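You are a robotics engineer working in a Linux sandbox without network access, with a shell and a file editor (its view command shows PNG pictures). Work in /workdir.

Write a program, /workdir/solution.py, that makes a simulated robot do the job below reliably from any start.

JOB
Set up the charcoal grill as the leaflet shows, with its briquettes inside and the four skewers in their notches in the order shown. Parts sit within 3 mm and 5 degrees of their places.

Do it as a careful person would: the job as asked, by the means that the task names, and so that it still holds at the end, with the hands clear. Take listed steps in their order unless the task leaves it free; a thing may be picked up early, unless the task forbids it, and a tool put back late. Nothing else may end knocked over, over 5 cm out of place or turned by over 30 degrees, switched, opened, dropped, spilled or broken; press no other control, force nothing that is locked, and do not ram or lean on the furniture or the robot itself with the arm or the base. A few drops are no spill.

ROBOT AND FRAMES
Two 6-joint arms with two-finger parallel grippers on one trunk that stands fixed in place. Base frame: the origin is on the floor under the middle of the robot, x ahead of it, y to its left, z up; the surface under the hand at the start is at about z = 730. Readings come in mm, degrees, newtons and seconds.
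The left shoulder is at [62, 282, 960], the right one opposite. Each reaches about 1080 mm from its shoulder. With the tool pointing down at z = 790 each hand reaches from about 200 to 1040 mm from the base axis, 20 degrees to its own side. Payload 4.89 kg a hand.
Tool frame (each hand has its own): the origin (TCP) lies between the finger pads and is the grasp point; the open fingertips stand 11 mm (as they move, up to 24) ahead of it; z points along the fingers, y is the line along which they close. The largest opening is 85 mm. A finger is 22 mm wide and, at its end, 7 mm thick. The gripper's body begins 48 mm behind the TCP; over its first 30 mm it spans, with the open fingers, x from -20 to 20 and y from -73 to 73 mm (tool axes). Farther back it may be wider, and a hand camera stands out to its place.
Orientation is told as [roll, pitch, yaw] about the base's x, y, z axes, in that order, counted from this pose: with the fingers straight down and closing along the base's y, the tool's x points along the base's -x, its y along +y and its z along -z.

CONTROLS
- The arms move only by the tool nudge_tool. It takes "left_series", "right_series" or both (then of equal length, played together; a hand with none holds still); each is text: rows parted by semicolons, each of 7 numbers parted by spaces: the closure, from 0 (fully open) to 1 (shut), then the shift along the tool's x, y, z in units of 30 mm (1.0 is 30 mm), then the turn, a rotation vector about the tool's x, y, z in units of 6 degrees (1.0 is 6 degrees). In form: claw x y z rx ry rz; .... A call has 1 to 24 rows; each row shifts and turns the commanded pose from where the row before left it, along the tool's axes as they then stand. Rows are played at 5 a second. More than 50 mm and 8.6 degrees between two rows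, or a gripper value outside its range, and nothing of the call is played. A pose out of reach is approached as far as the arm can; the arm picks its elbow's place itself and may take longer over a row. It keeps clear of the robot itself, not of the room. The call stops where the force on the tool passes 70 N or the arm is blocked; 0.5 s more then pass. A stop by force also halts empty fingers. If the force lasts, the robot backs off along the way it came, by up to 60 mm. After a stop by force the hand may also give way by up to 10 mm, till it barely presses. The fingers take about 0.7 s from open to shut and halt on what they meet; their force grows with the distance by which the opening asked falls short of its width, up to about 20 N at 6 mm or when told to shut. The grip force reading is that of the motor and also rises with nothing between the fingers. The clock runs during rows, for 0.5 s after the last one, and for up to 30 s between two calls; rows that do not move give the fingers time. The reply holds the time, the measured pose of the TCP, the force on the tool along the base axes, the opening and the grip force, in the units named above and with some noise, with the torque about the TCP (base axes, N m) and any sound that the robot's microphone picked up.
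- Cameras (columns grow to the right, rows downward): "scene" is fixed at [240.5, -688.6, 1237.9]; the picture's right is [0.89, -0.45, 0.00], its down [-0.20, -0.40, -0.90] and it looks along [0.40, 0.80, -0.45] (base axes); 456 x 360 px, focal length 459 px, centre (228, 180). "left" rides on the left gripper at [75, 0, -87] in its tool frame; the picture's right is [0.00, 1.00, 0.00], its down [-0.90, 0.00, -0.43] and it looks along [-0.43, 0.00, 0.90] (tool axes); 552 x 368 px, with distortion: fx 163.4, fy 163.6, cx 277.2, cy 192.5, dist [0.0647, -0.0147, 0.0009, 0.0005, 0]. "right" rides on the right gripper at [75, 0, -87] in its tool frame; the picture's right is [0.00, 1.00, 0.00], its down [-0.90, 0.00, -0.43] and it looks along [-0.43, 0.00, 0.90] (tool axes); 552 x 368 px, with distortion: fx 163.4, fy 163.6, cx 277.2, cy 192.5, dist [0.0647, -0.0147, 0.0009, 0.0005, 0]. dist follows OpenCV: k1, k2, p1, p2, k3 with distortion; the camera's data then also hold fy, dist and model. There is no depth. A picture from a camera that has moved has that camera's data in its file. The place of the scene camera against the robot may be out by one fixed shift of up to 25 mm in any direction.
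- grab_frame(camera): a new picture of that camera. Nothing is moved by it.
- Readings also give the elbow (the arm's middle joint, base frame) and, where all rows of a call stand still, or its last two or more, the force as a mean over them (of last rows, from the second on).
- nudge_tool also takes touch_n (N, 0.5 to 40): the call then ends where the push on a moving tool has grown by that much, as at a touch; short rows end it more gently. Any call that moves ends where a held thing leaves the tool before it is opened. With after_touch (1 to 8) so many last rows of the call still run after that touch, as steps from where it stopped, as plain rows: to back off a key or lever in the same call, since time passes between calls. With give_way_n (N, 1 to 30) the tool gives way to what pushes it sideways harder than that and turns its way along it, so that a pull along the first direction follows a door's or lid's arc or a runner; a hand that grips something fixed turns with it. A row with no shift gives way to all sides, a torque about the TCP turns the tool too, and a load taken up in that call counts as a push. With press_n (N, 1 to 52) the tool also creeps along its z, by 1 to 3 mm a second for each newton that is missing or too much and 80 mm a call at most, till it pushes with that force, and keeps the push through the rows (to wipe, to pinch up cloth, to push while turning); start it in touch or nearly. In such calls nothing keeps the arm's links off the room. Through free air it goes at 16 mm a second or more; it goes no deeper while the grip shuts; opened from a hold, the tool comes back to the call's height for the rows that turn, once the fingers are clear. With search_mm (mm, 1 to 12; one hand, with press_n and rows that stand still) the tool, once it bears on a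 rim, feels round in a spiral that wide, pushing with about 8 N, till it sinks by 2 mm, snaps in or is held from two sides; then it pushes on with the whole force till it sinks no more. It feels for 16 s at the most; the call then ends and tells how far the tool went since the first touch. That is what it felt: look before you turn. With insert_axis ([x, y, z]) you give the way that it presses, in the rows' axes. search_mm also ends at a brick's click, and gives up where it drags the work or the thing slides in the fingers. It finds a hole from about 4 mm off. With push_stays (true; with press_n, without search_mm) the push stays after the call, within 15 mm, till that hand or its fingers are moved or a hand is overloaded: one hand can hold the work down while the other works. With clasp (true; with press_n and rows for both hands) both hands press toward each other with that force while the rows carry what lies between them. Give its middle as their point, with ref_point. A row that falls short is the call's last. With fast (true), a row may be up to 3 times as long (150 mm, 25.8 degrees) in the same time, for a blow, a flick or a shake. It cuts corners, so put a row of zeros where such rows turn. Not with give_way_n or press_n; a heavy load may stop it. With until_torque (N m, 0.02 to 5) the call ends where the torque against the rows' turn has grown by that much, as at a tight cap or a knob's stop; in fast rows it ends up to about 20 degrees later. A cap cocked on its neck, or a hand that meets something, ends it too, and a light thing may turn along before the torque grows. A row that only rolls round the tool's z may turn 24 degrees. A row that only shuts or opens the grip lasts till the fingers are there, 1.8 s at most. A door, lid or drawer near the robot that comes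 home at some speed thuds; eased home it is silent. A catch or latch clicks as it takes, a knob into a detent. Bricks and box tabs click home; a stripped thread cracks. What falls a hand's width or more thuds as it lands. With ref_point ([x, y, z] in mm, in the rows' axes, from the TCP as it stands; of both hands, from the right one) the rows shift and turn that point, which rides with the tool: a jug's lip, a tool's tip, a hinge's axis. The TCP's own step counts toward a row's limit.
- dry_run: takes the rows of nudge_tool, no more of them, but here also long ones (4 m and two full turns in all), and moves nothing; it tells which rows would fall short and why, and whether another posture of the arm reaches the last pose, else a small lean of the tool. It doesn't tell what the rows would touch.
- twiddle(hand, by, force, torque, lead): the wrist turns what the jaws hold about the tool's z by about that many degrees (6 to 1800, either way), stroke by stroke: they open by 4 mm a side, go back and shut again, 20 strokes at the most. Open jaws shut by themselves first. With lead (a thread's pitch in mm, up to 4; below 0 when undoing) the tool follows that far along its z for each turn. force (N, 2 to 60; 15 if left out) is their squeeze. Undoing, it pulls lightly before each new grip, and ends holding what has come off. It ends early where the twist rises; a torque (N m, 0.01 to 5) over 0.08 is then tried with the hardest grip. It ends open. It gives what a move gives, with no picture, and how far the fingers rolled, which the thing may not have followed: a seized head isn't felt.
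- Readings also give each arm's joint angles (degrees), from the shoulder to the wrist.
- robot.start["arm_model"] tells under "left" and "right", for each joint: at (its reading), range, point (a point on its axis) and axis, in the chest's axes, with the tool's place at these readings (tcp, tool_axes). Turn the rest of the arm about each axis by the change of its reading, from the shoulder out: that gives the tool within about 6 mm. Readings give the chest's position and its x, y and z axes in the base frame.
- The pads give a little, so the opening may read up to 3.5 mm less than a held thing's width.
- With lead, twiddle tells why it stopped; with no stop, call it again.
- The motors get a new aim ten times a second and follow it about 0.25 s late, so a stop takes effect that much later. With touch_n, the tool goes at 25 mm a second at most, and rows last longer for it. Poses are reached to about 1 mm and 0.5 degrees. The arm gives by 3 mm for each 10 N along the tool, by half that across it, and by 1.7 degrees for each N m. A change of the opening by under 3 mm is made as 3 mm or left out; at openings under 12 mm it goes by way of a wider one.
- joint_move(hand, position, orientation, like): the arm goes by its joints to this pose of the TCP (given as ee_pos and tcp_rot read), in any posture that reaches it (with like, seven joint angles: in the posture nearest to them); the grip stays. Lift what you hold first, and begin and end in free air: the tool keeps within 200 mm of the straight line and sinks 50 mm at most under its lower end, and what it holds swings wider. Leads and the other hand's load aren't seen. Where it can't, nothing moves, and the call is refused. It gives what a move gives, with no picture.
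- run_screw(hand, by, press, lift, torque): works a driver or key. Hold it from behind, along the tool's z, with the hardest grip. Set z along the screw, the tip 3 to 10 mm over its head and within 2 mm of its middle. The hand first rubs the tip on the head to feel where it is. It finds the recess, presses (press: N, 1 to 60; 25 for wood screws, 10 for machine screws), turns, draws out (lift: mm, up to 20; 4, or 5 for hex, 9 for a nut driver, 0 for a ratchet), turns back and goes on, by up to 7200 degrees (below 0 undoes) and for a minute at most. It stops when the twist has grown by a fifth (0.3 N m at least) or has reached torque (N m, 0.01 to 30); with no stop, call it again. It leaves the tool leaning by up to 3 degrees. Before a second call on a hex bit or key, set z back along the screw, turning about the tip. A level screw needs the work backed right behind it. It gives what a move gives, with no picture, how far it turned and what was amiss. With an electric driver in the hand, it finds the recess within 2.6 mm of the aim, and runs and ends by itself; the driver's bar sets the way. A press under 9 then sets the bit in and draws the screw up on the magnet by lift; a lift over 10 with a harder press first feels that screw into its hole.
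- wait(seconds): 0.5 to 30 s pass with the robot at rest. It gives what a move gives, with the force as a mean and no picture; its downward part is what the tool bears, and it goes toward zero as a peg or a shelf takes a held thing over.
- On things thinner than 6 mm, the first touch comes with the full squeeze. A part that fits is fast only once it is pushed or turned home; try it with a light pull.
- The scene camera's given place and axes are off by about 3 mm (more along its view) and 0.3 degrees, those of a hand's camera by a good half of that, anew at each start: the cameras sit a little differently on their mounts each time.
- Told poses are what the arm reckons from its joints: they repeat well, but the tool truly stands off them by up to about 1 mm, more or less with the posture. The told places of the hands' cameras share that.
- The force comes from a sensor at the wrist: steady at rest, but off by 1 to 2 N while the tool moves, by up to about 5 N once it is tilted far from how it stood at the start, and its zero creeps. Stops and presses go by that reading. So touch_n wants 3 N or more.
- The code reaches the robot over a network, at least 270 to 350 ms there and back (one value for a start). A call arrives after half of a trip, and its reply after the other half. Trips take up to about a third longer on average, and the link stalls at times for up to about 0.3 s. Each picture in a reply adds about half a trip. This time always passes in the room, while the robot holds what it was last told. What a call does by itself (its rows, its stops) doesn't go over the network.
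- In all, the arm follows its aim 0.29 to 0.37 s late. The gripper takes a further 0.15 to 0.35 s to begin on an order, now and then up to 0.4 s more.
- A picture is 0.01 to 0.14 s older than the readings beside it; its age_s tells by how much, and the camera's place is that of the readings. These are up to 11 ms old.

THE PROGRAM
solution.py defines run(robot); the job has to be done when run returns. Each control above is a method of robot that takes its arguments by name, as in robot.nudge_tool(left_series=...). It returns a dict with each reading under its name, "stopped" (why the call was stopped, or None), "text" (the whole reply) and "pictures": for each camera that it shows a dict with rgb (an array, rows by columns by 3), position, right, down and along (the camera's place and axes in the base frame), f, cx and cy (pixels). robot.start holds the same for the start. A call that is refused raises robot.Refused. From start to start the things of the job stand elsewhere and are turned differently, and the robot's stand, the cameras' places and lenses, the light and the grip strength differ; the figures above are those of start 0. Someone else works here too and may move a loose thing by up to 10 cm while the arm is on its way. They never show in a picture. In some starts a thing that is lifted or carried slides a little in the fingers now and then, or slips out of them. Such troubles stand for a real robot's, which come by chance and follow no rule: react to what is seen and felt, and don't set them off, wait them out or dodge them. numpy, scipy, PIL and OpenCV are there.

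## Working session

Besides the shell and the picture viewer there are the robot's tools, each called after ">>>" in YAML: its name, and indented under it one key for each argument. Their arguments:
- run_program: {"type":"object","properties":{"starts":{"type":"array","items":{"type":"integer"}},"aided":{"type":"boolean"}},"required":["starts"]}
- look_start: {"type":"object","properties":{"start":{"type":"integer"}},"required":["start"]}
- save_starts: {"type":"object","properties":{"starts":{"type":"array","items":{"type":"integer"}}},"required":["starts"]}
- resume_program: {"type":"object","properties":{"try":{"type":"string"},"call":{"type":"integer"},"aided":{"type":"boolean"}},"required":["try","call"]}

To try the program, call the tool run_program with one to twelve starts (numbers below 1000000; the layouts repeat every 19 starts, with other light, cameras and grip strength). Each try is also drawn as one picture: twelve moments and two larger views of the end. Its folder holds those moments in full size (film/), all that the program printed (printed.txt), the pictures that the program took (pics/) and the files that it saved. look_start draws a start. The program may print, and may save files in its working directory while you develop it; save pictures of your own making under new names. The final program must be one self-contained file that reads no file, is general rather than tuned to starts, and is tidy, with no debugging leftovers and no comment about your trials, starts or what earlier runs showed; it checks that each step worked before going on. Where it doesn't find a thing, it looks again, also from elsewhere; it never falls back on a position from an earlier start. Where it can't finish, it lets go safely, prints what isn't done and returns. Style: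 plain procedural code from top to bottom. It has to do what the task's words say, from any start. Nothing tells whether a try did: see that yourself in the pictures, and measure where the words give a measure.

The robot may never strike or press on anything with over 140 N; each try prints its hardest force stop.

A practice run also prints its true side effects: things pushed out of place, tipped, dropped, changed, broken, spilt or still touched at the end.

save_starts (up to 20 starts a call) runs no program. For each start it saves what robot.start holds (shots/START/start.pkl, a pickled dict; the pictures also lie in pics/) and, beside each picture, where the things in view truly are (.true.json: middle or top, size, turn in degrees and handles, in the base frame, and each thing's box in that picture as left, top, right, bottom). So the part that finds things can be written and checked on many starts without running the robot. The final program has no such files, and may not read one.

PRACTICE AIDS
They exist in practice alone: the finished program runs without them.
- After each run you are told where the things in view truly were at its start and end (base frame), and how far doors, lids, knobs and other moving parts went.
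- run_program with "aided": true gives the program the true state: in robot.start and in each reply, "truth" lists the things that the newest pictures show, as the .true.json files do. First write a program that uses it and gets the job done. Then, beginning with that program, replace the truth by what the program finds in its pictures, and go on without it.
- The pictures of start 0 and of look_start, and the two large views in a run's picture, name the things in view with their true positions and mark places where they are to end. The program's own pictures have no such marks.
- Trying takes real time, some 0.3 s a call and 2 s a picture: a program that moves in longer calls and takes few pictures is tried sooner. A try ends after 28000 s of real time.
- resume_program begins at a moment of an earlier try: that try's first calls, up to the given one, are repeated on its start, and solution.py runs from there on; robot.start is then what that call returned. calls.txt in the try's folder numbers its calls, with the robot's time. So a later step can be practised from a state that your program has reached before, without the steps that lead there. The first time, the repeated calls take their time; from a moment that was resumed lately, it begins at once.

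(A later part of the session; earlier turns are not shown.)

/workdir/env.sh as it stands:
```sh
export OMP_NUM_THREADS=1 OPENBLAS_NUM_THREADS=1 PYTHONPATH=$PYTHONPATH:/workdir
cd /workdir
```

```bash
cd /workdir && . ./env.sh && cat dev/brief.sh && for s in 836 845 847; do echo == $s; ls runs/033_start$s; cat runs/033_start$s/log.txt | cut -c1-200 | tail -60; done
```

```text
#!/bin/sh
for d in runs/$1*; do echo "${d#runs/}: $(awk '/DROPPED/{printf " |D:%s", $5} /left the tool/{printf " SLIP(%s)", cur} /==== plan/{ cur=$5; if ($0 ~ /DRAG/) printf " drag"; else if ($0 ~ /RELAY/) {match($0,/across [0-9.]+/); printf " r%s", substr($0,RSTART+7,RLENGTH-7)} } /pick_up -> False/{printf " pf(%s)", cur} /blocked/{printf " blk(%s)", cur} /insert -> slid/{printf " slid(%s)", cur} /HELD.* False/{printf " H(%s)", cur} /gone/{printf " gone"} /TROUBLE|Error/{printf " TROUBLE"}' $d/log.txt)"; done
== 836
calls.txt
film
film.png
log.pkl
log.txt
pics
printed.txt
solution.py
[2 2s]  look left [500.3 300.7 1019.7 0. -0. -0. ] vs aim [0.3 0.4 -0.3 0. -0. -0. ]
[4 4s]  look right [500.1 -165.6 1020. -0. 0. -0. ] vs aim [0.1 -0.1 -0. -0. 0. -0. ]
[4 4s] table [380. 1094. -370. 598.] [0.7 -0.6 -1.3 -0.1 0.2 0.1] [-0.6 0.5 -0.1 -0. -0.1 0. ]
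[7 10s]  look right [509.6 -192.1 920. -0. -0. 0. ] vs aim [-0.4 -0.1 0. -0. -0. 0. ]
[9 12s]  look right [660.1 -191.9 920. -0. -0. -0. ] vs aim [0.1 0.1 0. -0. -0. -0. ]
[11 15s]  look right [795.1 -192.2 920.5 -0.1 -15. -0. ] vs aim [0.2 -0.2 0.4 -0.1 -0. -0. ]
[13 19s]  look right [794.8 8.7 920.6 -0.1 -15. -0. ] vs aim [-0.1 0.7 0.6 -0.1 -0. -0. ]
[15 22s]  look right [660.3 7.8 919.5 0. -0. -0. ] vs aim [0.3 -0.2 -0.5 0. -0. -0. ]
[17 25s]  look right [509.3 7.4 920.1 0. -0. -0. ] vs aim [-0.7 -0.6 0.1 0. -0. -0. ]
[20 33s]  look left [509.8 197.9 920.3 -0. 0. -0. ] vs aim [-0.2 -0.1 0.3 -0. 0. -0. ]
[22 36s]  look left [659.9 198.3 920. -0. -0. 0. ] vs aim [-0.1 0.3 0. -0. -0. 0. ]
[24 39s]  look left [794.3 197.7 919.8 -0.2 -14.9 0. ] vs aim [-0.7 -0.3 -0.1 -0.1 0.1 0. ]
[26 42s]  look left [795.5 403.1 920.5 0.1 -15.3 -0.1] vs aim [0.7 0.1 0.3 0.1 -0.3 -0.1]
[28 48s]  look left [660.3 403.6 920.6 0.1 0.1 -0. ] vs aim [0.3 0.6 0.6 0.1 0.1 -0. ]
[30 53s]  look left [510. 402.5 920.7 0.1 0.1 -0. ] vs aim [-0. -0.5 0.7 0.1 0.1 -0. ]
[30 53s] find leaflet foot [874.4 83. 730.2 0.1 0. 0.3]
[30 53s] find base [573.5 102.1 728.6 -0. -0. 88.1]
[30 53s] find tomato [511. -230.8 758.5 -0. -0. 12.6]
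[30 53s] find shallot [482.4 -110.2 758. -0. 0. 12.7]
[30 53s] find garlic [524.8 -292.7 757.9 0. 0.1 12.8]
[30 53s] find pepper [497. -170.7 757.8 0. -0.2 12.7]
[30 53s] find tray [505.4 -208.4 730.3 -0.1 -0. -77.2]
[30 53s] find full rack [725.2 109.8 729.3 -0. 0.1 -89.9]
[30 53s] find grate [582.7 449.9 730.1 0. 0. 67.5]
[30 53s] find briquette [754.8 392.5 729.5 0. 0. 49.5]
[30 53s] find briquette [860.6 439.9 729.7 -0. 0. -41.8]
[30 53s] find briquette [791.4 266.2 729.3 -0. 0. -58. ]
[30 53s] find briquette [548.2 268.1 729.8 0. -0. 65.1]
[30 53s] find briquette [647.6 -148.4 729.6 0. 0. 73.1]
[30 53s] find pan [435.1 304.1 729.5 -0. 0. -85. ]
[30 53s] find rail [824. -93.9 730. 0. -0.1 83.7]
[30 53s] find rail [748.6 -232. 729.8 -0. 0. 85.9]
[30 53s] INJECT on ['pan', 'rail', 'tomato']
[30 53s] ==== plan pan [435.1 304.1 729.5 -0. 0. -85. ] left across 76 tilts 0 0 to [-0. 0. 180.] 3.0
[32 88s]  look left [436.5 304.8 868.7 0.2 -0.1 -84.8] vs aim [-0.6 1.4 -0.7 0.2 -0.2 0.2]
[32 88s]   judge1 pan d [-0.8 1.2 -0.6 0. 0. 0. ] 0.72 1.00 ERR [-0.8 1.3 -0.7] 0.0 tilt 0/0.1 
[34 91s]  look left [436.1 304.8 780.2 0.2 -0.1 -84.8] vs aim [0.1 -0.1 0.3 0.1 -0.2 0.1]
[34 91s]   judge1 pan d [0.7 -0.8 -0.6 0.1 -0.3 -0.1] 0.62 1.00 ERR [-0.2 0.5 -0.7] -0.1 tilt 0/0.4 
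[38 98s] !! DROPPED pan row 0 [434.1, 303.3, 768.2]
[38 100s]  let go at [196.4 146. 17.9 0.1 -0.2 -173.4] F [-0.2, -0.1, -0.8]
[41 105s] !! TAKE STOCK pan [434.1 303.2 730. 0.1 -0.2 -85.3]
[44 112s]  look left [449.7 318.6 913.6 0.1 -15. -132.5] vs aim [-1.9 1.2 0.2 0.1 -0. -0.1]
[46 118s]  look left [417.9 317.2 914.7 -0.1 -14.5 -42.3] vs aim [-1.2 -0.6 1.1 -0.1 0.5 0.1]
[48 124s]  look left [420.6 287.1 914.2 -0.4 -14.8 47.7] vs aim [-1. -0.9 0.5 -0.4 0.2 0.1]
[50 129s]  look left [450.6 289.7 913.3 -0.4 -15. 137.9] vs aim [-1.4 -1.1 -0.3 -0.3 0. 0.2]
[50 129s]   judge4 briquette d [0. -1.7 -0.9 -0. -0. 0.1] 0.82 0.95 ERR [0.2 -1.8 -1.2] 0.2 tilt 0/0.0 [549.7 267.4 729.1 -0. -0. 65.2]
[50 129s]  locate pan [434.1 303.2 730. 0.1 -0.2 -85.3] 
[50 129s]   judge4 pan d [2.4 -3.8 -6.3 -2.2 -2.3 0.4] 0.51 1.00 ERR [-0.4 1.9 -2.2] 0.0 tilt 0/2.5 [436.3 304.6 727.9 2.5 -0.1 -85. ]
[50 129s]   judge4 pan d [-0. 3. 8.1 0.5 0.5 -0. ] 0.51 1.00 ERR [-1. 2.7 4.9] -0.5 tilt 0/5.5 [430.8 304.8 742.8 -174.6 -0.5 -85.5]
[50 129s]   judge4 pan d [0.2 -3.7 6.9 1.8 -3.7 -0.1] 0.44 1.00 ERR [0.9 -4. 0.7] -0.3 tilt 0/0.2 [429.9 304.5 747.3 179.9 -0.1 94.7]
[50 129s]   judge4 pan d [1.8 -2.4 -5. 0.1 -0.8 -0.1] 0.55 1.00 ERR [-0.1 0.9 -4.1] -0.3 tilt 0/1.3 [434.6 304. 725.9 -1.2 -0.5 -85.3]
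[50 129s]   judge4 pan d [1.7 -3.5 -0.1 0. 0. 0.1] 0.44 1.00 ERR [-0.5 1.4 -0.2] -0.1 tilt 0/0.0 [435.3 304.6 729.9 0. 0. -85.1]
[50 129s]   judge4 pan d [-0. -4.1 0.1 0. -0. -0.1] 0.46 1.00 ERR [1. -4.2 0.1] -0.4 tilt 0/0.0 [429.8 304.6 747.8 -180. 0. 94.6]
[50 129s]   judge4 pan d [0.2 -4. 0.1 0. -0. 0.1] 0.46 1.00 ERR [0.9 -4.2 0.1] -0.4 tilt 0/0.0 [429.8 304.6 747.8 -180. 0. 94.6]
[50 129s]  LOCATED pan 0.76 [429.8 304.6 747.9 -180. 0. 94.6] ERR [0.9 -4.2 0. ] -0.4 tilt 0/0.0
[50 129s] !! STOCK -> pan [429.8 304.6 747.9 -180. 0. 94.6] ERR [0.9 -4.2 0. ] -0.4 tilt 0/0.0
[50 129s] !! TROUBLE the pan cannot be reached
[50 129s] real time 367 cpu 61
== 845
calls.txt
film
film.png
log.pkl
log.txt
pics
printed.txt
solution.py
[347 811s]     fit long wall d [-0.2 0. -1.5 -0. 0. -0.1] 0.91 ERR [0.8 0.2 -1.5] -0.5 tilt 2/2.4
[347 811s]     fit long wall d [-0.7 -0. 5. 0. 0.1 -0.1] 0.94 ERR [0.7 0.1 -1.9] -0.5 tilt 2/2.5
[347 811s]     fit long wall d [-0.6 -0. 12.3 0. 0.2 -0.1] 0.79 ERR [1.2 0.1 -2.6] -0.5 tilt 2/2.6
[347 811s]     fit long wall d [0. -0.3 11.4 0.2 -0.1 0. ] 0.52 ERR [2. -0.3 -11.5] -0.4 tilt 2/2.3
[347 811s]   HELD long wall True d [0.2 0. -0.2 -0. -0.1 -0.1] w 10.0 F 29.0 nominal ERR [1. 0.2 0.1] -0.4 tilt 2/2.4
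[347 811s]     fit base d [0.5 -0.4 -0.5 0.1 0.1 0. ] 0.80 ERR [-1.4 -0.7 0.1] 0.5 tilt 0/0.1
[350 820s]    call left {'touch_n': 5} [464.3, 176.3, 815.2] F [0.9, -0.4, -2.0] w 10.0 TOUCH 14 
[350 823s]  let go at [0.8 50.4 19.9 0. 0.2 179.7] F [0.9, -0.4, -2.0]
[353 830s]  insert -> in
[355 831s]  look left [404.2 179.7 882.5 -0.1 -0.3 -93.8] vs aim [0.6 -0.2 -0.1 -0.1 -0.5 -0. ]
[357 835s]  look left [523.9 171.8 882.8 0.1 0.2 -93.8] vs aim [0.5 -0.2 0.3 0.1 -0. -0. ]
[357 835s]     fit base d [-0.3 0.4 0. -0. 0. 0.1] 0.76 ERR [-1.7 -0.2 0.6] 0.6 tilt 0/0.0
[357 835s]   judge2 long wall d [-1.4 0.4 -0.5 0.5 0. -0.2] 0.98 0.76 ERR [0.3 0.4 -0.5] 0.3 tilt 0/0.5 [464.7 176.6 749.6 0.5 0. -93.7]
[357 835s] ==== plan rail [675.3 -176. 729.8 0. 0.1 -86.9] left across 3.8 tilts 0 0 to [0. 50. 180.] 3.5
[359 841s]  look left [676. -175. 882. 0. 0. -86.7] vs aim [-1. 0.7 -0.5 0. -0.1 0.2]
[359 841s]   judge1 rail d [1. -1. 0.4 -0. -0.1 -0.2] 0.82 1.00 ERR [2. -0.7 0.4] -0.0 tilt 0/0.1 
[361 844s]  look left [674.5 -177.1 790.6 -0.1 0.1 -87.2] vs aim [0.1 0.1 -0.3 -0. 0.3 -0.2]
[361 844s]   judge1 rail d [-0. 0.3 0.6 -0.1 -0. -0.1] 0.83 1.00 ERR [2.1 -0.4 0.6] -0.1 tilt 0/0.1 
[365 851s]    call left {} [674.8, -176.1, 791.0] F [0.2, -0.2, -1.3] w 0.0 stopped in row 5 (left hand): the held thing left the tool; the commanded pose is now the measured one 
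[365 853s]  let go at [-338.3 -181.1 28.2 -0.3 -0.3 -173.8] F [0.2, -0.2, -1.3]
[368 860s] !! TAKE STOCK rail [674.6 -176.3 730. -0.3 -0.3 -87.2]
[374 877s]  look right [685.9 -160.2 911.5 -0.1 -15.3 -125. ] vs aim [-0.2 -0. -2.5 -0.1 -0.3 0.1]
[376 883s]  look right [657.4 -164.3 913.7 0.2 -15.1 -35.3] vs aim [-1. -0.1 0. 0.1 -0.1 -0.2]
[378 889s]  look right [663.3 -193.2 913.6 0.2 -15. 55.3] vs aim [-0.5 -0.4 -0.3 0.2 -0. 0.3]
[380 894s]  look right [691.7 -187.3 914.5 0.3 -14.8 144.5] vs aim [-0.1 -0.7 0.6 0.2 0.2 -0.4]
[380 894s]   judge4 tray d [-1.7 0.6 0.6 0.1 -0.1 -0.2] 0.70 0.71 [495.3 -140.8 730.6 0.1 -0.1 74.8]
[380 894s]   judge4 tomato d [-0.6 -0.5 0. 0. 0. 0.1] 0.90 0.58 ERR [-0.1 -0.4 0. ] -0.1 tilt 23/0.0 [486.8 -171.3 758. 0. 0. -15.1]
[380 894s]   judge4 shallot d [-0.2 -0.7 -0. -0. -0. 0. ] 0.98 0.59 ERR [-0.2 -0.8 -0. ] -0.1 tilt 23/0.0 [518.6 -51.7 758. -0. -0. -15.1]
[380 894s]   judge4 pepper d [-0.3 -0.5 -0.3 -0. 0.2 0.3] 0.78 0.54 [502.9 -111.6 757.7 -0. 0.2 -14.8]
[380 894s]   judge4 rail d [-0.2 0.3 0.3 -0.1 0.1 -0.1] 0.86 1.00 ERR [-0.4 -0.3 0.3] -0.2 tilt 0/0.1 [738.3 -167.4 730.3 -0.1 0.1 79.8]
[380 894s]  locate rail [674.6 -176.3 730. -0.3 -0.3 -87.2] 
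[380 894s]   judge4 rail d [0.5 2.4 1. 2.7 0. -0.2] 0.78 1.00 ERR [0.4 0.2 1. ] -0.3 tilt 120/68.0 [690.6 -174.8 738.8 -112. -0. -87.3]
[380 894s]   judge4 rail d [-0. 0.9 0.1 4.9 -0.2 -0.5] 0.73 1.00 ERR [0.4 -0.9 -0.1] -0.2 tilt 120/63.3 [690.3 -174.7 740.9 -116.7 -0.6 -87.2]
[380 894s]   judge4 rail d [1.3 0.9 2.8 -0.2 0.6 -1.6] 0.50 0.99 ERR [-0. -0.5 -3.6] -2.2 tilt 120/45.6 [689.4 -173.3 745.2 -134.6 -5.3 -89.2]
[380 894s]   judge4 rail d [2.1 -0.3 0.7 1.7 -1.7 0.2] 0.68 1.00 ERR [-3.1 9.1 -6.7] -0.4 tilt 120/19.1 [684.1 -171.6 747.9 -160.9 0.5 -87.4]
[380 894s]   judge4 rail d [-0.8 3. 1.7 2.6 0.1 -2.2] 0.68 1.00 ERR [0.5 -2.2 -0.4] -0.5 tilt 120/54.7 [691.6 -175. 743.2 -125.3 1.3 -87.5]
[380 894s]   judge4 rail d [-0.6 2.3 -0.4 1.2 -0. 2.8] 0.65 1.00 ERR [4.4 8.7 -6.8] -0.4 tilt 120/20.3 [684.5 -179. 747.8 -159.7 0.3 -87.4]
[380 894s]   judge4 rail d [0.5 -0.1 -0.1 -0. -0. 0.1] 0.68 1.00 ERR [0.4 -0.9 0.3] -0.3 tilt 120/57.0 [691.2 -174.8 741.5 -123. 0.1 -87.3]
[380 894s]   judge4 rail d [0.1 -0.3 0.3 -0. -0.2 -0.1] 0.68 1.00 ERR [0.5 -0.9 0.3] -0.3 tilt 120/57.0 [691.2 -174.8 741.5 -123. 0.1 -87.3]
[380 894s]   judge4 rail d [2.5 -2.4 3.5 -0. -2.2 -1.4] 0.67 1.00 ERR [0.4 -0.9 0.3] -0.3 tilt 120/57.0 [691.2 -174.7 741.5 -123. 0.1 -87.3]
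[380 894s]  LOCATED rail 0.98 [691.2 -174.8 741.5 -123. 0.1 -87.3] ERR [0.5 -0.9 0.3] -0.3 tilt 120/57.0
[380 894s] !! STOCK -> rail [691.2 -174.8 741.5 -123. 0.1 -87.3] ERR [0.5 -0.9 0.3] -0.3 tilt 120/57.0
[380 894s] ==== plan rail [691.2 -174.8 741.5 -123. 0.1 -87.3] right across 5.8 tilts 45 55 to [522. 450. 736.6 -42. 0. -45. ] RELAY 13.1
[382 916s]  look right [725.5 -162.8 887.6 37.3 26.4 111.9] vs aim [-0.6 0.6 0. -0.3 0.3 0.3]
[382 916s]   judge1 rail d [0.6 0.3 -0.4 0. -0.3 -0.2] 0.88 1.00 ERR [1. -0.6 -0.1] -0.0 tilt 120/57.0 
[384 919s]  look right [722.7 -162.3 786.4 37.3 26.4 111.4] vs aim [0.4 0. 0.5 -0. -0.1 -0.3]
[384 919s]   judge1 rail d [-0.3 -0.8 0.3 0.1 0.3 0.2] 0.90 1.00 ERR [0.8 -1.5 0.2] -0.3 tilt 120/57.0 
[389 931s]  pick_up -> True
[390 931s]  look right [725. -163.3 892.5 37.5 25.9 111.5] vs aim [-0.3 -0.4 -0.8 0.1 -0.3 0.3]
[390 931s]     fit rail d [0.2 -0.2 0.2 0.1 -0.1 0. ] 0.78 ERR [0.7 -1.1 -0.2] -0.2 tilt 120/56.9
[390 931s]     fit rail d [0. -1.8 0.2 0.1 -0.1 1. ] 0.75 ERR [0.5 -2.7 -0.2] -0.7 tilt 120/56.9
[390 931s]     fit rail d [1.6 2.1 0. -0. -0.1 -2.5] 0.27 ERR [1.8 7.2 3.5] 1.2 tilt 120/56.8
[390 931s]     fit rail d [-0.7 4.6 -0.7 0.1 0.4 1. ] 0.49 ERR [0.2 16.3 7.1] -1.2 tilt 120/56.9
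[390 931s]     fit rail d [1.1 3.1 -0.4 -0. 0.4 2.3] 0.26 ERR [2.6 21.5 11.8] -1.9 tilt 120/56.8
[390 931s]   HELD rail True d [0.2 -0.2 0.2 0.1 -0.1 0. ] w 7.2 F 28.5 nominal ERR [0.5 -0.9 -0.4] -0.3 tilt 120/56.8
[392 942s] !! FELL SHORT
[392 942s] !! TROUBLE the right arm was stopped on its way
[394 948s]    call right {'touch_n': 6} [503.5, 388.5, 758.2] F [-1.6, -0.1, 0.6] w 6.8 TOUCH 20 
[394 954s]  let go at [223.1 1.6 6.4 -41.6 0. -131.8] F [-1.6, -0.1, 0.6]
[397 960s] real time 1156 cpu 104
== 847
calls.txt
film
film.png
log.pkl
log.txt
pics
printed.txt
solution.py
[92 242s]   judge12 pan d [-2. -6.7 -1. 0. 0. 1.3] 0.30 0.96 ERR [-39.1 -181.9 -54. ] -71.7 tilt 90/0.0 [483. 31.3 729. 0. 0. 1.3]
[92 242s] find pan None
[92 242s]   judge12 pan d [-3.8 -4.2 -0.1 -0. -0. -2.1] 0.22 0.37 ERR [-13.4 -254.9 -53.2] -75.1 tilt 90/0.0 [495.2 -40.2 729.9 -0. -0. -2.1]
[92 242s]   judge12 pan d [-1.8 -5.4 -0.8 0. 0. 0.3] 0.25 0.99 ERR [-183.4 66.5 -54. ] 17.3 tilt 90/0.0 [583.6 397.8 729.2 0. 0. -89.7]
[92 242s]   judge12 pan d [-2.1 -6.2 -1.1 0. -0. 1.3] 0.28 0.96 ERR [-19.3 -181.9 -54. ] -71.7 tilt 90/0.0 [502.9 31.8 728.9 0. -0. 1.3]
[92 242s]   judge12 pan d [-2. -6.7 -1. 0. 0. 1.3] 0.30 0.96 ERR [-39.1 -181.9 -54. ] -71.7 tilt 90/0.0 [483. 31.3 729. 0. 0. 1.3]
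[92 242s] find pan None
[92 242s]   judge12 pan d [-1.2 3.9 -1. -0.1 0. -0.5] 0.24 0.98 ERR [-184.6 -68.8 51.9] 17.5 tilt 90/0.1 [585.1 399.2 748.9 179.9 -0. -89.5]
[92 242s]   judge12 pan d [6. -0.8 -0.1 0. 0. -0.6] 0.32 0.16 ERR [-13.6 251.1 52.9] -72.4 tilt 90/0.0 [507. -37.2 748. -180. -0. 0.6]
[92 242s]   judge12 pan d [-3. -0.1 0.2 0. 0. 2.9] 0.12 0.98 ERR [-189.7 -47.5 53.3] 14.1 tilt 90/0.0 [575.1 401. 747.7 -180. -0. -92.9]
[92 242s]   judge12 pan d [-4. -1.4 1. -0. -0. 0.3] 0.18 1.00 ERR [-149.9 16.4 54. ] 16.7 tilt 90/0.0 [502.4 364. 746.9 180. 0. -90.3]
[92 242s] find pan None
[96 258s]  look left [533.9 195.9 914.3 0.2 -15.1 -147. ] vs aim [1.4 0.2 0. 0.2 -0.1 -0. ]
[98 263s]  look left [507.6 203.9 913.6 0.4 -14.8 -57.1] vs aim [-0.9 0.9 -0.1 0.3 0.2 -0.1]
[100 269s]  look left [501.4 175.7 914.7 -0.2 -14.9 33.1] vs aim [0.6 0.6 0.6 -0.2 0.1 0.1]
[102 275s]  look left [528.3 168.1 913.8 0.1 -15. 123.1] vs aim [-0.4 1.2 0. 0.1 -0. 0. ]
[102 275s]     fit base d [-0.4 -0.1 -0.2 0.1 -0. -0.1] 0.57 ERR [0.4 -0.2 0.4] 0.3 tilt 0/0.1
[102 275s]   judge4 rack d [-0.6 0.2 1. -0.1 -0.1 -0.2] 0.76 0.75 [673.9 159.5 731. -0.1 -0.1 -90.2]
[102 275s]   judge4 short wall d [-0.6 -0.2 0.8 -0.3 -0.1 -0.3] 0.79 0.92 ERR [-0.1 -1.4 0.8] -0.8 tilt 0/0.3 [633.5 220.1 738.8 -0.3 -0.1 -90.8]
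[102 275s]   judge4 short wall d [0.2 0.4 0.1 0.1 0. 0.1] 0.73 0.89 ERR [0.3 -0.9 0.1] 0.4 tilt 0/0.1 [634.2 99.7 738.1 0.1 0. -89.6]
[102 275s]   judge4 long wall d [0.1 -0.1 0.3 0. 0.1 0.2] 0.77 0.93 ERR [0.6 -1.2 0.3] 0.3 tilt 0/0.1 [673.8 159.4 738.3 0. 0.1 -89.7]
[102 275s]   judge4 long wall d [-1.7 -0.6 0.3 -0.1 0.1 0.2] 0.81 0.87 ERR [-0.5 -1.5 0.3] 0.5 tilt 0/0.1 [713.5 160.6 738.3 -0.1 0.1 -89.5]
[102 275s]  locate pan [524.3 183.5 803.3 -132.7 -6.7 74.5] 
[102 275s]   judge4 pan d [2.1 1.1 1.7 0.2 -1.2 -0.1] 0.16 0.98 ERR [-1.7 9.2 -9.3] 3.4 tilt 90/61.2 [537.4 207.6 792.9 -118.8 3.7 76.4]
[102 275s]   judge4 pan d [1.3 -0.5 -2.2 -1.6 2.5 0.3] 0.21 0.97 ERR [0.3 10.4 -8.1] -3.4 tilt 90/44.6 [536.4 207.9 796.8 -135.6 5.3 69.6]
[102 275s]   judge4 pan d [0.6 -2.1 -2. 0.8 0.8 2.3] 0.21 0.98 ERR [-5.2 2.9 -17.8] 0.2 tilt 90/63.5 [540.5 201.4 801.2 -116.6 -2.4 73.2]
[102 275s]   judge4 pan d [2.1 1.1 -1. 0.2 0.6 3.2] 0.26 0.98 ERR [1.9 12.3 -7.6] 0.7 tilt 90/44.2 [538. 210. 795.5 -135.9 -3.4 73.7]
[102 275s]   judge4 pan d [0.8 -0.8 1.8 1.4 2. -1.2] 0.26 0.96 ERR [-47.6 -2.4 -6.7] 0.2 tilt 90/77.0 [519.4 164. 788.2 -77. -3.1 73.2]
[102 275s]   judge4 pan d [0.8 0.9 -3.7 0.3 0.6 0.3] 0.16 0.96 ERR [4.1 -6.6 -10.8] -4.9 tilt 90/82.6 [536.3 209.2 801.8 -97.5 -10.6 68.1]
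[102 275s]   judge4 pan d [2.4 -1.5 -0. -0. 0. 1.3] 0.11 0.99 ERR [-0.8 12.1 53. ] 0.9 tilt 90/0.0 [529.4 209.8 747.9 180. -0. 73.9]
[102 275s]   judge4 pan d [-0.1 6.3 0. -0. -0. 2.6] 0.10 0.99 ERR [-1.5 18. 53.1] -4.0 tilt 90/0.0 [534.3 206.2 747.9 180. 0. 69. ]
[102 275s]   judge4 pan d [5.1 0. -0. 0. 0. 0.9] 0.08 0.99 ERR [-1.1 16.3 53. ] 1.1 tilt 90/0.0 [533.4 208.4 747.9 -180. -0. 74.1]
[102 275s]   judge4 pan d [-0.5 -0. -0.1 -0. -0. -0.3] 0.13 0.95 ERR [-56.6 -9.1 -33.3] 12.1 tilt 90/0.1 [522.2 156.8 749.7 0.1 -0. 85.1]
[102 275s]   judge4 pan d [0.4 -0.1 -0.1 0. 0. -0. ] 0.14 0.95 ERR [56.6 8.8 -33.3] 12.3 tilt 90/0.1 [522.1 156.9 749.7 -0.1 0. -94.7]
[102 275s]  LOCATED pan 0.54 [519.4 164. 788.2 -77. -3.1 73.2] ERR [-47.6 -2.4 -6.7] 0.2 tilt 90/77.0
[107 299s]  look left [529. 175.7 914.4 0. -15.1 -149.4] vs aim [-0.1 1.1 0.5 -0. -0.1 -0. ]
[109 305s]  look left [501.5 183.6 913.6 0. -14.9 -59.5] vs aim [0.3 0.6 -0.4 -0. 0.1 -0.1]
[111 311s]  look left [493.2 156.9 914. 0.3 -15.1 30.5] vs aim [-0.1 0.9 0.1 0.3 -0.1 -0.1]
[113 316s]  look left [521. 149.1 914.2 0. -14.6 120.8] vs aim [0.1 0.3 0.2 0.1 0.4 0.1]
[113 316s]     fit base d [0.1 0.1 -0.3 -0.1 -0. -0. ] 0.57 ERR [0.5 -0. 0.3] 0.3 tilt 0/0.1
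[113 316s]   judge4 rack d [0.4 0.2 0.9 -0. -0.1 -0.1] 0.78 0.75 [674.1 159.1 730.9 -0. -0.1 -90.2]
[113 316s]   judge4 short wall d [0.3 0.6 0.5 -0. -0. -0.1] 0.71 0.93 ERR [0.2 -0.9 0.5] -0.9 tilt 0/0.0 [634.1 219.8 738.5 -0. -0. -90.9]
[113 316s]   judge4 short wall d [0.1 -0. 0. 0.1 0. -0.2] 0.82 0.91 ERR [0.4 -0.9 0. ] 0.3 tilt 0/0.1 [634.2 99.6 738. 0.1 0. -89.7]
[113 316s]   judge4 long wall d [1. 0.1 0.3 0.1 0.1 -0.1] 0.81 0.93 ERR [1.6 -1.1 0.3] 0.2 tilt 0/0.2 [673.9 158.5 738.3 0.1 0.1 -89.8]
[113 316s]  locate pan [519.4 164. 788.2 -77. -3.1 73.2] 
[113 316s]   judge4 pan d [0.9 -1.4 -2.2 -6.7 -2.4 -0.1] 0.25 0.98 ERR [-1. 8.2 -6.5] -2.4 tilt 90/49.5 [533.9 207.6 795.9 -130.6 3.7 70.6]
[113 316s]   judge4 pan d [1.6 -0.8 -2. -0.3 -1.6 1.1] 0.26 0.97 ERR [-24.4 2.6 -16.9] 0.4 tilt 90/65.0 [534.5 183.3 799.6 -115. -2.3 73.4]
[113 316s]   judge4 pan d [1.4 -0.6 -2. -4.6 -1.4 -0. ] 0.21 0.98 ERR [-3.5 0.6 -8.7] -7.0 tilt 90/52.4 [530.5 207.3 803.1 -128.8 13.1 66. ]
[113 316s]   judge4 pan d [0.7 1.3 -0.8 -0.4 -0.8 0.1] 0.15 0.98 ERR [-9.8 -11.5 6. ] 9.2 tilt 90/60.5 [519.8 204.2 780.3 60.5 -1.3 82.2]
[113 316s]   judge4 pan d [-2.1 -0.4 -4.8 -0.2 4.1 3. ] 0.26 0.97 ERR [-11.2 13.5 -6.8] -0.1 tilt 90/45.0 [534.4 197.2 793.2 -135. -1.8 72.9]
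[113 316s]   judge4 pan d [-2.3 -4. 2.8 3.2 0.4 -0.2] 0.21 0.98 ERR [10.7 -11. 23.1] 4.0 tilt 90/76.5 [536.1 220. 783.6 76.5 5.7 77. ]
[113 316s]   judge4 pan d [1.8 3.3 0. 0. -0. 4.6] 0.15 0.99 ERR [1.4 11.9 53.1] -8.9 tilt 90/0.0 [529.3 210.1 747.9 -180. 0. 64.1]
[113 316s]   judge4 pan d [-0. 0. 0. 0. 0. 0.] 0.00 0.00 ERR [-25.5 15.4 53. ] -0.6 tilt 90/0.0 [524.9 185.1 747.9 180. 0. 72.4]
[113 316s]   judge4 pan d [2.6 4.1 -0. 0. 0. 3.7] 0.12 0.99 ERR [-0.3 9.6 53. ] -11.9 tilt 90/0.0 [526.2 209.1 747.9 -180. -0. 61.1]
[113 316s]   judge4 pan d [1.3 -0.1 -0.1 0. -0. 0.5] 0.16 0.95 ERR [-54.8 -8.3 -33.4] 12.8 tilt 90/0.1 [522.3 158.8 749.6 -0.1 -0. 85.8]
[113 316s]   judge4 pan d [-1.5 0. -0.1 -0. 0. 0.4] 0.16 0.95 ERR [54.5 8.3 -33.5] 12.7 tilt 90/0.1 [522.2 159. 749.5 0.1 0.1 -94.3]
[113 316s]  LOCATED pan 0.55 [534.5 183.3 799.6 -115. -2.3 73.4] ERR [-24.4 2.6 -16.9] 0.4 tilt 90/65.0
[113 316s] !! STOCK -> pan [537.9 196. 799.5 -114. -4. 74. ] ERR [-11.3 2.2 -16.4] 1.0 tilt 90/66.0
[113 316s] !! TROUBLE the pan cannot be reached
[113 316s] real time 620 cpu 115
```

```bash
cd /workdir && cat src/a_head.py src/b_parts.py src/c_camera.py
```

```text
"""Sets up the charcoal grill as its leaflet shows.

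Lengths are in mm and angles in degrees. Poses are 4 x 4 matrices. A hand's frame has its origin at the TCP, z pointing
from the fingertips to the wrist and y along the closing line. A part's frame lies in the middle of its underside.
"""
from functools import cache
from itertools import product

import cv2
import numpy as np
from scipy.spatial import ConvexHull
from scipy.spatial.transform import Rotation

TABLE = 730.0
TABLE_DEPTH, TABLE_WIDTH = 714.0, 968.0
SIDE = {'left': 1, 'right': -1}
FULL_OPENING = 85.0

state = {}


class Trouble(Exception):
    """Something that keeps the job from being finished."""


class Slipped(Exception):
    """The held part has left the fingers."""


# ---------------------------------------------------------------- poses and convex solids

def pose(x=0.0, y=0.0, z=0.0, yaw=0.0, pitch=0.0, roll=0.0):
    result = np.eye(4)
    result[:3, :3] = Rotation.from_euler('xyz', [roll, pitch, yaw], degrees=True).as_matrix()
    result[:3, 3] = x, y, z
    return result


def nudged(frame, change):
    """The frame shifted by change[:3] and turned by the rotation vector change[3:], both in its own axes."""
    step = np.eye(4)
    step[:3, :3] = cv2.Rodrigues(np.radians(np.asarray(change[3:], float)))[0]
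    step[:3, 3] = change[:3]
    return frame @ step


def change_between(first, second):
    step = inverse(first) @ second
    return np.r_[step[:3, 3], Rotation.from_matrix(step[:3, :3]).as_rotvec(degrees=True)]


def difference(first, second):
    """The largest shift or turn between two poses."""
    return np.abs(change_between(first, second)).max()


def inverse(frame):
    return np.linalg.inv(frame)


def carried(frame, points):
    return np.asarray(points, float) @ frame[:3, :3].T + frame[:3, 3]


def raised(frame, height):
    return pose(z=height) @ frame


def yaw_of(frame):
    return np.degrees(np.arctan2(frame[1, 0], frame[0, 0]))


def tilt_of(frame):
    return np.degrees(np.arccos(np.clip(frame[2, 2], -1, 1)))


def unit(vectors):
    return vectors / np.maximum(np.linalg.norm(vectors, axis=-1, keepdims=True), 1e-9)


def solid(corners, shade=0):
    """The convex hull of the corners, with its face planes and its edges as (corner, corner, face, face).

    The shade is 1 if it always shows brighter than what lies round it, and -1 if darker.
    """
    corners = np.asarray(corners, float)
    hull = ConvexHull(corners)
    same = (hull.equations[:, :3] @ hull.equations[:, :3].T > 0.99999).argmax(1)
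    kept, face = np.unique(same, return_inverse=True)
    edges = [(*np.delete(hull.simplices[i], j), face[i], face[n])
             for i, adjoining in enumerate(hull.neighbors) for j, n in enumerate(adjoining)
             if n > i and face[n] != face[i]]
    return {'corners': corners, 'planes': hull.equations[kept], 'edges': np.array(edges), 'shade': shade}


def slab(x0, x1, y0, y1, z):
    return [[x, y, z] for x in (x0, x1) for y in (y0, y1)]


def ring(x, y, radius, z, sides=12):
    return [[x + radius * np.cos(a), y + radius * np.sin(a), z] for a in np.arange(sides) * 2 * np.pi / sides]


def box(x0, x1, y0, y1, z0, z1):
    return solid(slab(x0, x1, y0, y1, z0) + slab(x0, x1, y0, y1, z1))


def mirrored(solids, x=False, y=False):
    signs = [[a, b, 1] for a in ((1, -1) if x else (1,)) for b in ((1, -1) if y else (1,))]
    return [solid(each['corners'] * sign, each['shade']) for each in solids for sign in signs]


def placed(frame, solids):
    back = inverse(frame)
    return [dict(each, corners=carried(frame, each['corners']), planes=each['planes'] @ back) for each in solids]


def first_hit(solids, origin, directions):
    """How far each ray, given by a unit vector, goes before it enters one of the solids."""
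    nearest = np.full(len(directions), np.inf)
    for each in solids:
        planes, towards = each['planes'], unit(each['corners'] - origin)
        middle = unit(towards.sum(0))
        cone = (towards @ middle).min()
        near = np.flatnonzero(directions @ middle >= (cone if cone > 0 else -1))
        slope = directions[near] @ planes[:, :3].T
        reach = -(planes[:, :3] @ origin + planes[:, 3]) / np.where(slope == 0, 1e-12, slope)
        enter = np.where(slope < 0, reach, -np.inf).max(1)
        leave = np.where(slope >= 0, reach, np.inf).min(1)
        nearest[near] = np.minimum(nearest[near], np.where((enter < leave) & (enter > 0), enter, np.inf))
    return nearest


def clearance(balls, solids):
    """The least gap between the balls, given as rows of (x, y, z, radius), and the solids."""
    gaps = [((balls[:, :3] @ each['planes'][:, :3].T + each['planes'][:, 3]).max(1) - balls[:, 3]).min()
            for each in solids]
    return min(gaps, default=np.inf)


# ---------------------------------------------------------------- the things on the table

def kind(solids, colour, spread, alike=((0, 0),), lying=((0, 0),), turns=(0, 180), rolls=(0,)):
    """A model. Its colour is (brightness, red over green, green over blue), as logarithms against the table's.

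    alike: the (pitch, roll) that leave its looks unchanged; lying: those in which it can lie, the best first;
    turns: the yaws in which it may sit in its place; rolls: those that don't matter, though they change its looks.
    """
    corners = np.vstack([each['corners'] for each in solids])
    middle = (corners.min(0) + corners.max(0)) / 2
    attitudes = [pose(0, 0, 0, 0, *angles) @ pose(*-middle) for angles in lying]
    flips = [pose(*middle, 0, *angles) @ pose(*-middle) for angles in alike]
    return {'solids': solids, 'corners': corners, 'hull': solid(corners), 'middle': middle, 'colour': np.array(colour),
            'spread': np.array(spread), 'holes': [each for each in solids if each['shade'] < 0],
            'turns': [pose(yaw=turn) for turn in turns], 'rolls': [pose(roll=roll) for roll in rolls],
            'flips': flips, 'symmetries': flips + [pose(*middle, 180) @ pose(*-middle) @ flip for flip in flips],
            'rests': [raised(each, TABLE - carried(each, corners)[:, 2].min()) for each in attitudes]}


def base_solids():
    def cheek(x0, x1, y0, y1, top):
        return solid(slab(x0, x1, y0, y1, 20) + slab(x0, x1, y0, y1, 87.5) + slab(*top, 90.3))

    post = [box(92.8, 108.66, 42.64, 58.53, 20, 90.3),
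            solid(ring(100.1, 50, 4, 90.3) + ring(100.1, 50, 4, 102.1) + ring(100.1, 50, 2.83, 103.2)),
            cheek(85.2, 92.8, 55.67, 58.53, (85.2, 92.8, 57.15, 58.53)),
            cheek(85.2, 92.8, 41.65, 44.5, (85.2, 92.8, 41.65, 43.03)),
            cheek(105.8, 108.66, 35.2, 42.64, (107.28, 108.66, 35.2, 42.64)),
            cheek(91.64, 94.5, 35.2, 42.64, (91.64, 93.02, 35.2, 42.64))]
    return ([box(-118, 118, -68, 68, 14, 20)] + mirrored(post, x=True, y=True)
            + mirrored([box(-70, 70, 39.3, 41.3, 20, 24.6)], y=True)
            + mirrored([box(81.5, 83.5, -28, 28, 20, 24.6)], x=True)
            + mirrored([solid(ring(100, 51, 10, 0, 8) + ring(100, 51, 10, 14, 8))], x=True, y=True))


def pan_solids():
    rim = [(-1.1, 16.9), (-0.6, 17.9), (0.6, 17.9), (1.1, 16.9), (0, 15.8)]
    return ([solid(slab(-75.5, 75.5, -33.5, 33.5, 1.9) + slab(-75, 75, -33, 33, 0), 1)]
            + mirrored([solid([[x, 37 + y, z] for x in (-75, 75) for y, z in rim], 1)], y=True)
            + mirrored([solid([[79 + x, y, z] for y in (-33, 33) for x, z in rim], 1)], x=True))


def grate_solids():
    return (mirrored([box(-79.3, 79.3, 30.7, 37.1, 6.5, 14.9)], y=True)
            + [box(x - 1.35, x + 1.35, -30.7, 30.7, 6.5, 19.9) for x in np.arange(-2.5, 3) * 31.3]
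            + [box(-78, 78, y - 1.75, y + 1.75, 6.5, 10.2) for y in (-18, 0, 18)]
            + mirrored([box(67.5, 72.5, 28, 33, 0, 6.5)], x=True, y=True))


def briquette_solids():
    return [solid([[x, y, 11.7 + z] for x, z, _ in ring(0, 0, 13.5, 0, 6) for y in (-28, 28)])]


def rail_solids():
    teeth = [(x - 18.9, x + 18.9, x - 14.1, x + 14.1) for x in (-44, 0, 44)]
    teeth += [(69.2, 85.8, 74, 81.1), (-85.8, -69.2, -81.1, -74)]
    return ([box(-93.1, 93.1, -6.9, 6.9, 0, 5.8)]
            + mirrored([solid(ring(100, 0, 9.8, 0, 16) + ring(100, 0, 9.8, 5.8, 16))], x=True)
            + mirrored([solid(ring(100, 0, 5, 5.7) + ring(100, 0, 5, 5.85), -1)], x=True)
            + [solid(slab(a, b, -1.9, 1.9, 5.8) + slab(c, d, -1.9, 1.9, 18)) for a, b, c, d in teeth])


def skewer_solids(pieces, pitch, along, across, high, roll=0):
    """A stick along x, its point towards +x, with its food as it hangs. The frame lies on the stick's axis."""
    stick = solid([[x, y, z] for y, z, _ in ring(0, 0, 2, 0, 10) for x in (-85, 78)] + [[85, 0, 0]])
    ball = np.array([[np.sin(a), y, z] for a in np.radians(np.arange(-78, 79, 26))
                     for y, z, _ in ring(0, 0, np.cos(a), 0, 14)])
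    piece = carried(pose(roll=roll), ball * [along, across, high])
    return [stick] + [solid(piece + [(i - (pieces - 1) / 2) * pitch, 0, 0]) for i in range(pieces)]


def rack_solids():
    ribs = [box(-110, 110, 6, 34, 8, 17.5), box(-110, 110, 46, 58, 8, 17.5)]
    return [box(-110, 110, -58, 58, 0, 8)] + mirrored(ribs, y=True)


def tray_solids():
    teeth = [(x - 31, x + 31, x - 21, x + 21) for x in (-62, 0, 62)] + [(93, 111, 103, 111), (-111, -93, -111, -103)]
    comb = [solid(slab(a, b, 56, 64, 25) + slab(c, d, 56, 64, 37)) for a, b, c, d in teeth]
    return [box(-111, 111, -64, 64, 0, 6)] + mirrored([box(-111, 111, 56, 64, 6, 25), *comb], y=True)


DARK, METAL = ((-1.05, 0.01, -0.02), (0.6, 0.1, 0.1)), ((0, 0, -0.02), (9, 0.08, 0.08))
CLAY, PAPER = ((-0.7, 0.52, 0.32), (0.9, 0.1, 0.13)), ((0.35, 0.02, 0.05), (0.3, 0.08, 0.08))
WALL = {'alike': [(0, 0), (0, 180)], 'lying': [(0, 0), (90, 0), (0, 90)]}
SKEWER = {'alike': [(0, roll) for roll in range(0, 360, 2)], 'turns': (0,)}
OBLONG = dict(SKEWER, rolls=range(0, 180, 30))
KINDS = {
    'base': kind(base_solids(), *DARK),
    'pan': kind(pan_solids(), *METAL, lying=[(0, 0), (0, 180)]),
    'grate': kind(grate_solids(), *DARK, lying=[(0, 0), (0, 180)]),
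    'briquette': kind(briquette_solids(), (-1.2, 0.01, 0), (0.55, 0.1, 0.1),
                      alike=[(pitch, 0) for pitch in range(0, 360, 60)], lying=[(0, 0), (0, 90)]),
    'short wall': kind([box(-41.5, 41.5, -5, 5, 0, 70)], *CLAY, **WALL),
    'long wall': kind([box(-91.5, 91.5, -5, 5, 0, 70)], *CLAY, **WALL),
    'rail': kind(rail_solids(), *METAL, lying=[(0, 0), (0, 123), (0, 90)]),
    'tomato': kind(skewer_solids(3, 25.7, 12.9, 14.6, 14.6), (-0.5, 0.95, 0.47), (0.7, 0.28, 0.3), **SKEWER),
    'shallot': kind(skewer_solids(3, 26, 12.8, 12.6, 12.4), (-0.3, 0.5, -0.18), (0.7, 0.15, 0.18), **SKEWER),
    'garlic': kind(skewer_solids(5, 15, 7.2, 12.5, 7.2, 55), (0.2, 0.1, 0.14), (0.55, 0.06, 0.09), **OBLONG),
    'pepper': kind(skewer_solids(6, 12.4, 5.8, 16.8, 5.8, 23), (-0.5, -0.35, 0.8), (0.7, 0.2, 0.3), **OBLONG),
    'rack': kind(rack_solids(), (-0.8, 0.28, 0.3), (0.8, 0.1, 0.14)),
    'tray': kind(tray_solids(), (-0.4, 0.2, 0.4), (0.7, 0.07, 0.16)),
    'leaflet foot': kind([solid(slab(0, 20, -210, 210, 1) + slab(20, 21, -210, 210, 35))], *PAPER),
    'leaflet': kind([solid(slab(0, 200, -210, 210, 0) + slab(147, 155, -210, 210, 267))], *PAPER),
}
WALL_SLOTS = [('short wall', pose(-60, -40, 8)), ('short wall', pose(60, -40, 8)),
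              ('long wall', pose(0, 0, 8)), ('long wall', pose(0, 40, 8))]
KINDS['full rack'] = kind(rack_solids() + [placed(slot, KINDS[name]['solids'])[0] for name, slot in WALL_SLOTS],
                          (-0.7, 0.42, 0.31), (0.9, 0.18, 0.13))
SKEWERS = ('tomato', 'shallot', 'garlic', 'pepper')
HOLDER = {'short wall': 'rack', 'long wall': 'rack', **{name: 'tray' for name in SKEWERS}}
HEIGHT_IN = {'rack': 8.0, 'tray': 28.0, None: 0.0}
COUNTS = {'leaflet foot': 1, 'base': 1, **{name: 1 for name in SKEWERS}, 'tray': 1, 'full rack': 1,
          'grate': 1, 'briquette': 5, 'pan': 1, 'rail': 2}


# ---------------------------------------------------------------- the gripper and its camera

CAMERA_MOUNT = pose(-75, 0, 87, pitch=-25.55) @ pose(yaw=90, roll=180)
# Edges of the left half of the fully open gripper, from which a camera's true mount is found.
GRIPPER_EDGES = np.array([
    [[-10.20, -44.49, -3.38], [-10.30, -44.44, 25.66]], [[11.85, -43.10, -3.11], [11.67, -43.02, 25.68]],
    [[-10.35, -48.26, 26.27], [-10.31, -43.94, 25.95]], [[-18.88, -30.11, 48.71], [-18.90, -22.33, 57.79]],
    [[-11.31, -14.26, 49.45], [-11.30, -8.47, 49.47]], [[-11.32, -5.75, 49.99], [-11.32, -0.60, 51.39]],
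    [[-12.82, -73.15, 37.64], [-13.10, -69.82, 62.60]]])


def finger_reach(opening):
    """How far the fingertips stand ahead of the TCP."""
    return np.sqrt(57.5 ** 2 - (max(opening, 11.4) / 2 - 5.7) ** 2) - 33


def gripper_solids(opening):
    """The fingers and the palm, a little oversize."""
    y, tip = opening / 2, -finger_reach(opening)
    finger = [solid(slab(-11.5, 11.5, y - 0.3, y + 8, tip - 0.5) + slab(-11.5, 11.5, y - 0.3, y + 13, tip + 38)),
              solid(slab(-14, 14, y + 1, y + 15, tip + 36) + slab(-14, 14, y + 1, y + 31, tip + 47)
                    + slab(-14, 14, y + 1, y + 32, tip + 58)),
              solid(slab(-19.5, 19.5, y + 1.5, y + 15, tip + 38.5) + slab(-19.5, 19.5, y + 1.5, y + 15, tip + 50)
                    + slab(-19.5, 19.5, 6, 21, 83)),
              solid(slab(-14, 14, y + 14, y + 32, tip + 52) + slab(-14, 14, 27, 70, 85))]
    palm = solid(slab(-11.5, 11.5, -18, 18, 48.7) + slab(-37, 37, -30, 30, 66) + slab(-38, 38, -38, 38, 95))
    return mirrored(finger, y=True) + [palm]


def project(lens, points):
    """Pixels of points given in the camera's frame; points far outside the view land outside the picture."""
    depth = np.maximum(points[..., 2], 1e-3)
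    x, y = points[..., 0] / depth, points[..., 1] / depth
    k1, k2, p1, p2, k3 = lens['dist']
    r2 = np.minimum(x * x + y * y, 4.3)
    scale = np.where(r2 < 4.3, 1 + r2 * (k1 + r2 * (k2 + r2 * k3)), 3)
    return np.stack([lens['cx'] + lens['f'] * (x * scale + 2 * p1 * x * y + p2 * (r2 + 2 * x * x)),
                     lens['cy'] + lens['fy'] * (y * scale + p1 * (r2 + 2 * y * y) + 2 * p2 * x * y)], -1)


def pixel_rays(lens, shape):
    """The ray of every second pixel, in the camera's frame."""
    rows, columns = np.mgrid[0:shape[0]:2, 0:shape[1]:2]
    matrix = np.array([[lens['f'], 0, lens['cx']], [0, lens['fy'], lens['cy']], [0, 0, 1]])
    pixels = np.stack([columns, rows], -1).reshape(-1, 1, 2).astype(float)
    flat = cv2.undistortPoints(pixels, matrix, np.array(lens['dist']))
    return unit(np.c_[flat[:, 0], np.ones(len(flat))]).reshape(*rows.shape, 3)


def make_view(hand, picture, where, opening):
    """A picture with all that is needed to compare models with it; where is the hand's pose."""
    mount = state['mount'][hand]
    image = cv2.GaussianBlur(picture['rgb'].astype(np.float32), (0, 0), 0.6)
    lens = {key: picture[key] for key in ('f', 'fy', 'cx', 'cy', 'dist')}
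    rays = pixel_rays(lens, image.shape)
    hidden = np.isfinite(first_hit(gripper_solids(opening), mount[:3, 3], rays.reshape(-1, 3) @ mount[:3, :3].T))
    free = cv2.resize(1 - hidden.reshape(rays.shape[:2]).astype(np.float32), image.shape[1::-1])
    free[:3] = free[-3:] = free[:, :3] = free[:, -3:] = 0
    red, green, blue = np.moveaxis(np.log(image + 6), 2, 0)
    tones = np.dstack([(red + green + blue) / 3, red - green, green - blue])
    seen = tones[free > 0.5]
    grey = seen[np.linalg.norm(seen[:, 1:] - state['white'].get(hand, np.median(seen[:, 1:], 0)), axis=1) < 0.1]
    table = np.r_[np.percentile(grey[:, 0], 65), np.median(grey[:, 1:], 0)]
    grain = np.median(np.linalg.norm(image[:200, 1:] - image[:200, :-1], axis=2)) / 1.73
    return {'where': where, 'mount': mount, 'camera': where @ mount, 'lens': lens, 'rays': rays, 'image': image,
            'free': free, 'tones': (tones - table).astype(np.float32), 'table': table, 'grain': grain}


def pixels_of(view, points):
    return project(view['lens'], carried(inverse(view['camera']), points))


def sample(image, pixels):
    pixels = np.clip(pixels, -9, 9000).astype(np.float32)
    return cv2.remap(image, pixels[..., 0], pixels[..., 1], cv2.INTER_LINEAR)


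def likeness(model, tones):
    return np.exp(-0.5 * np.minimum(((tones - model['colour']) / model['spread']) ** 4, 50).sum(-1))
```

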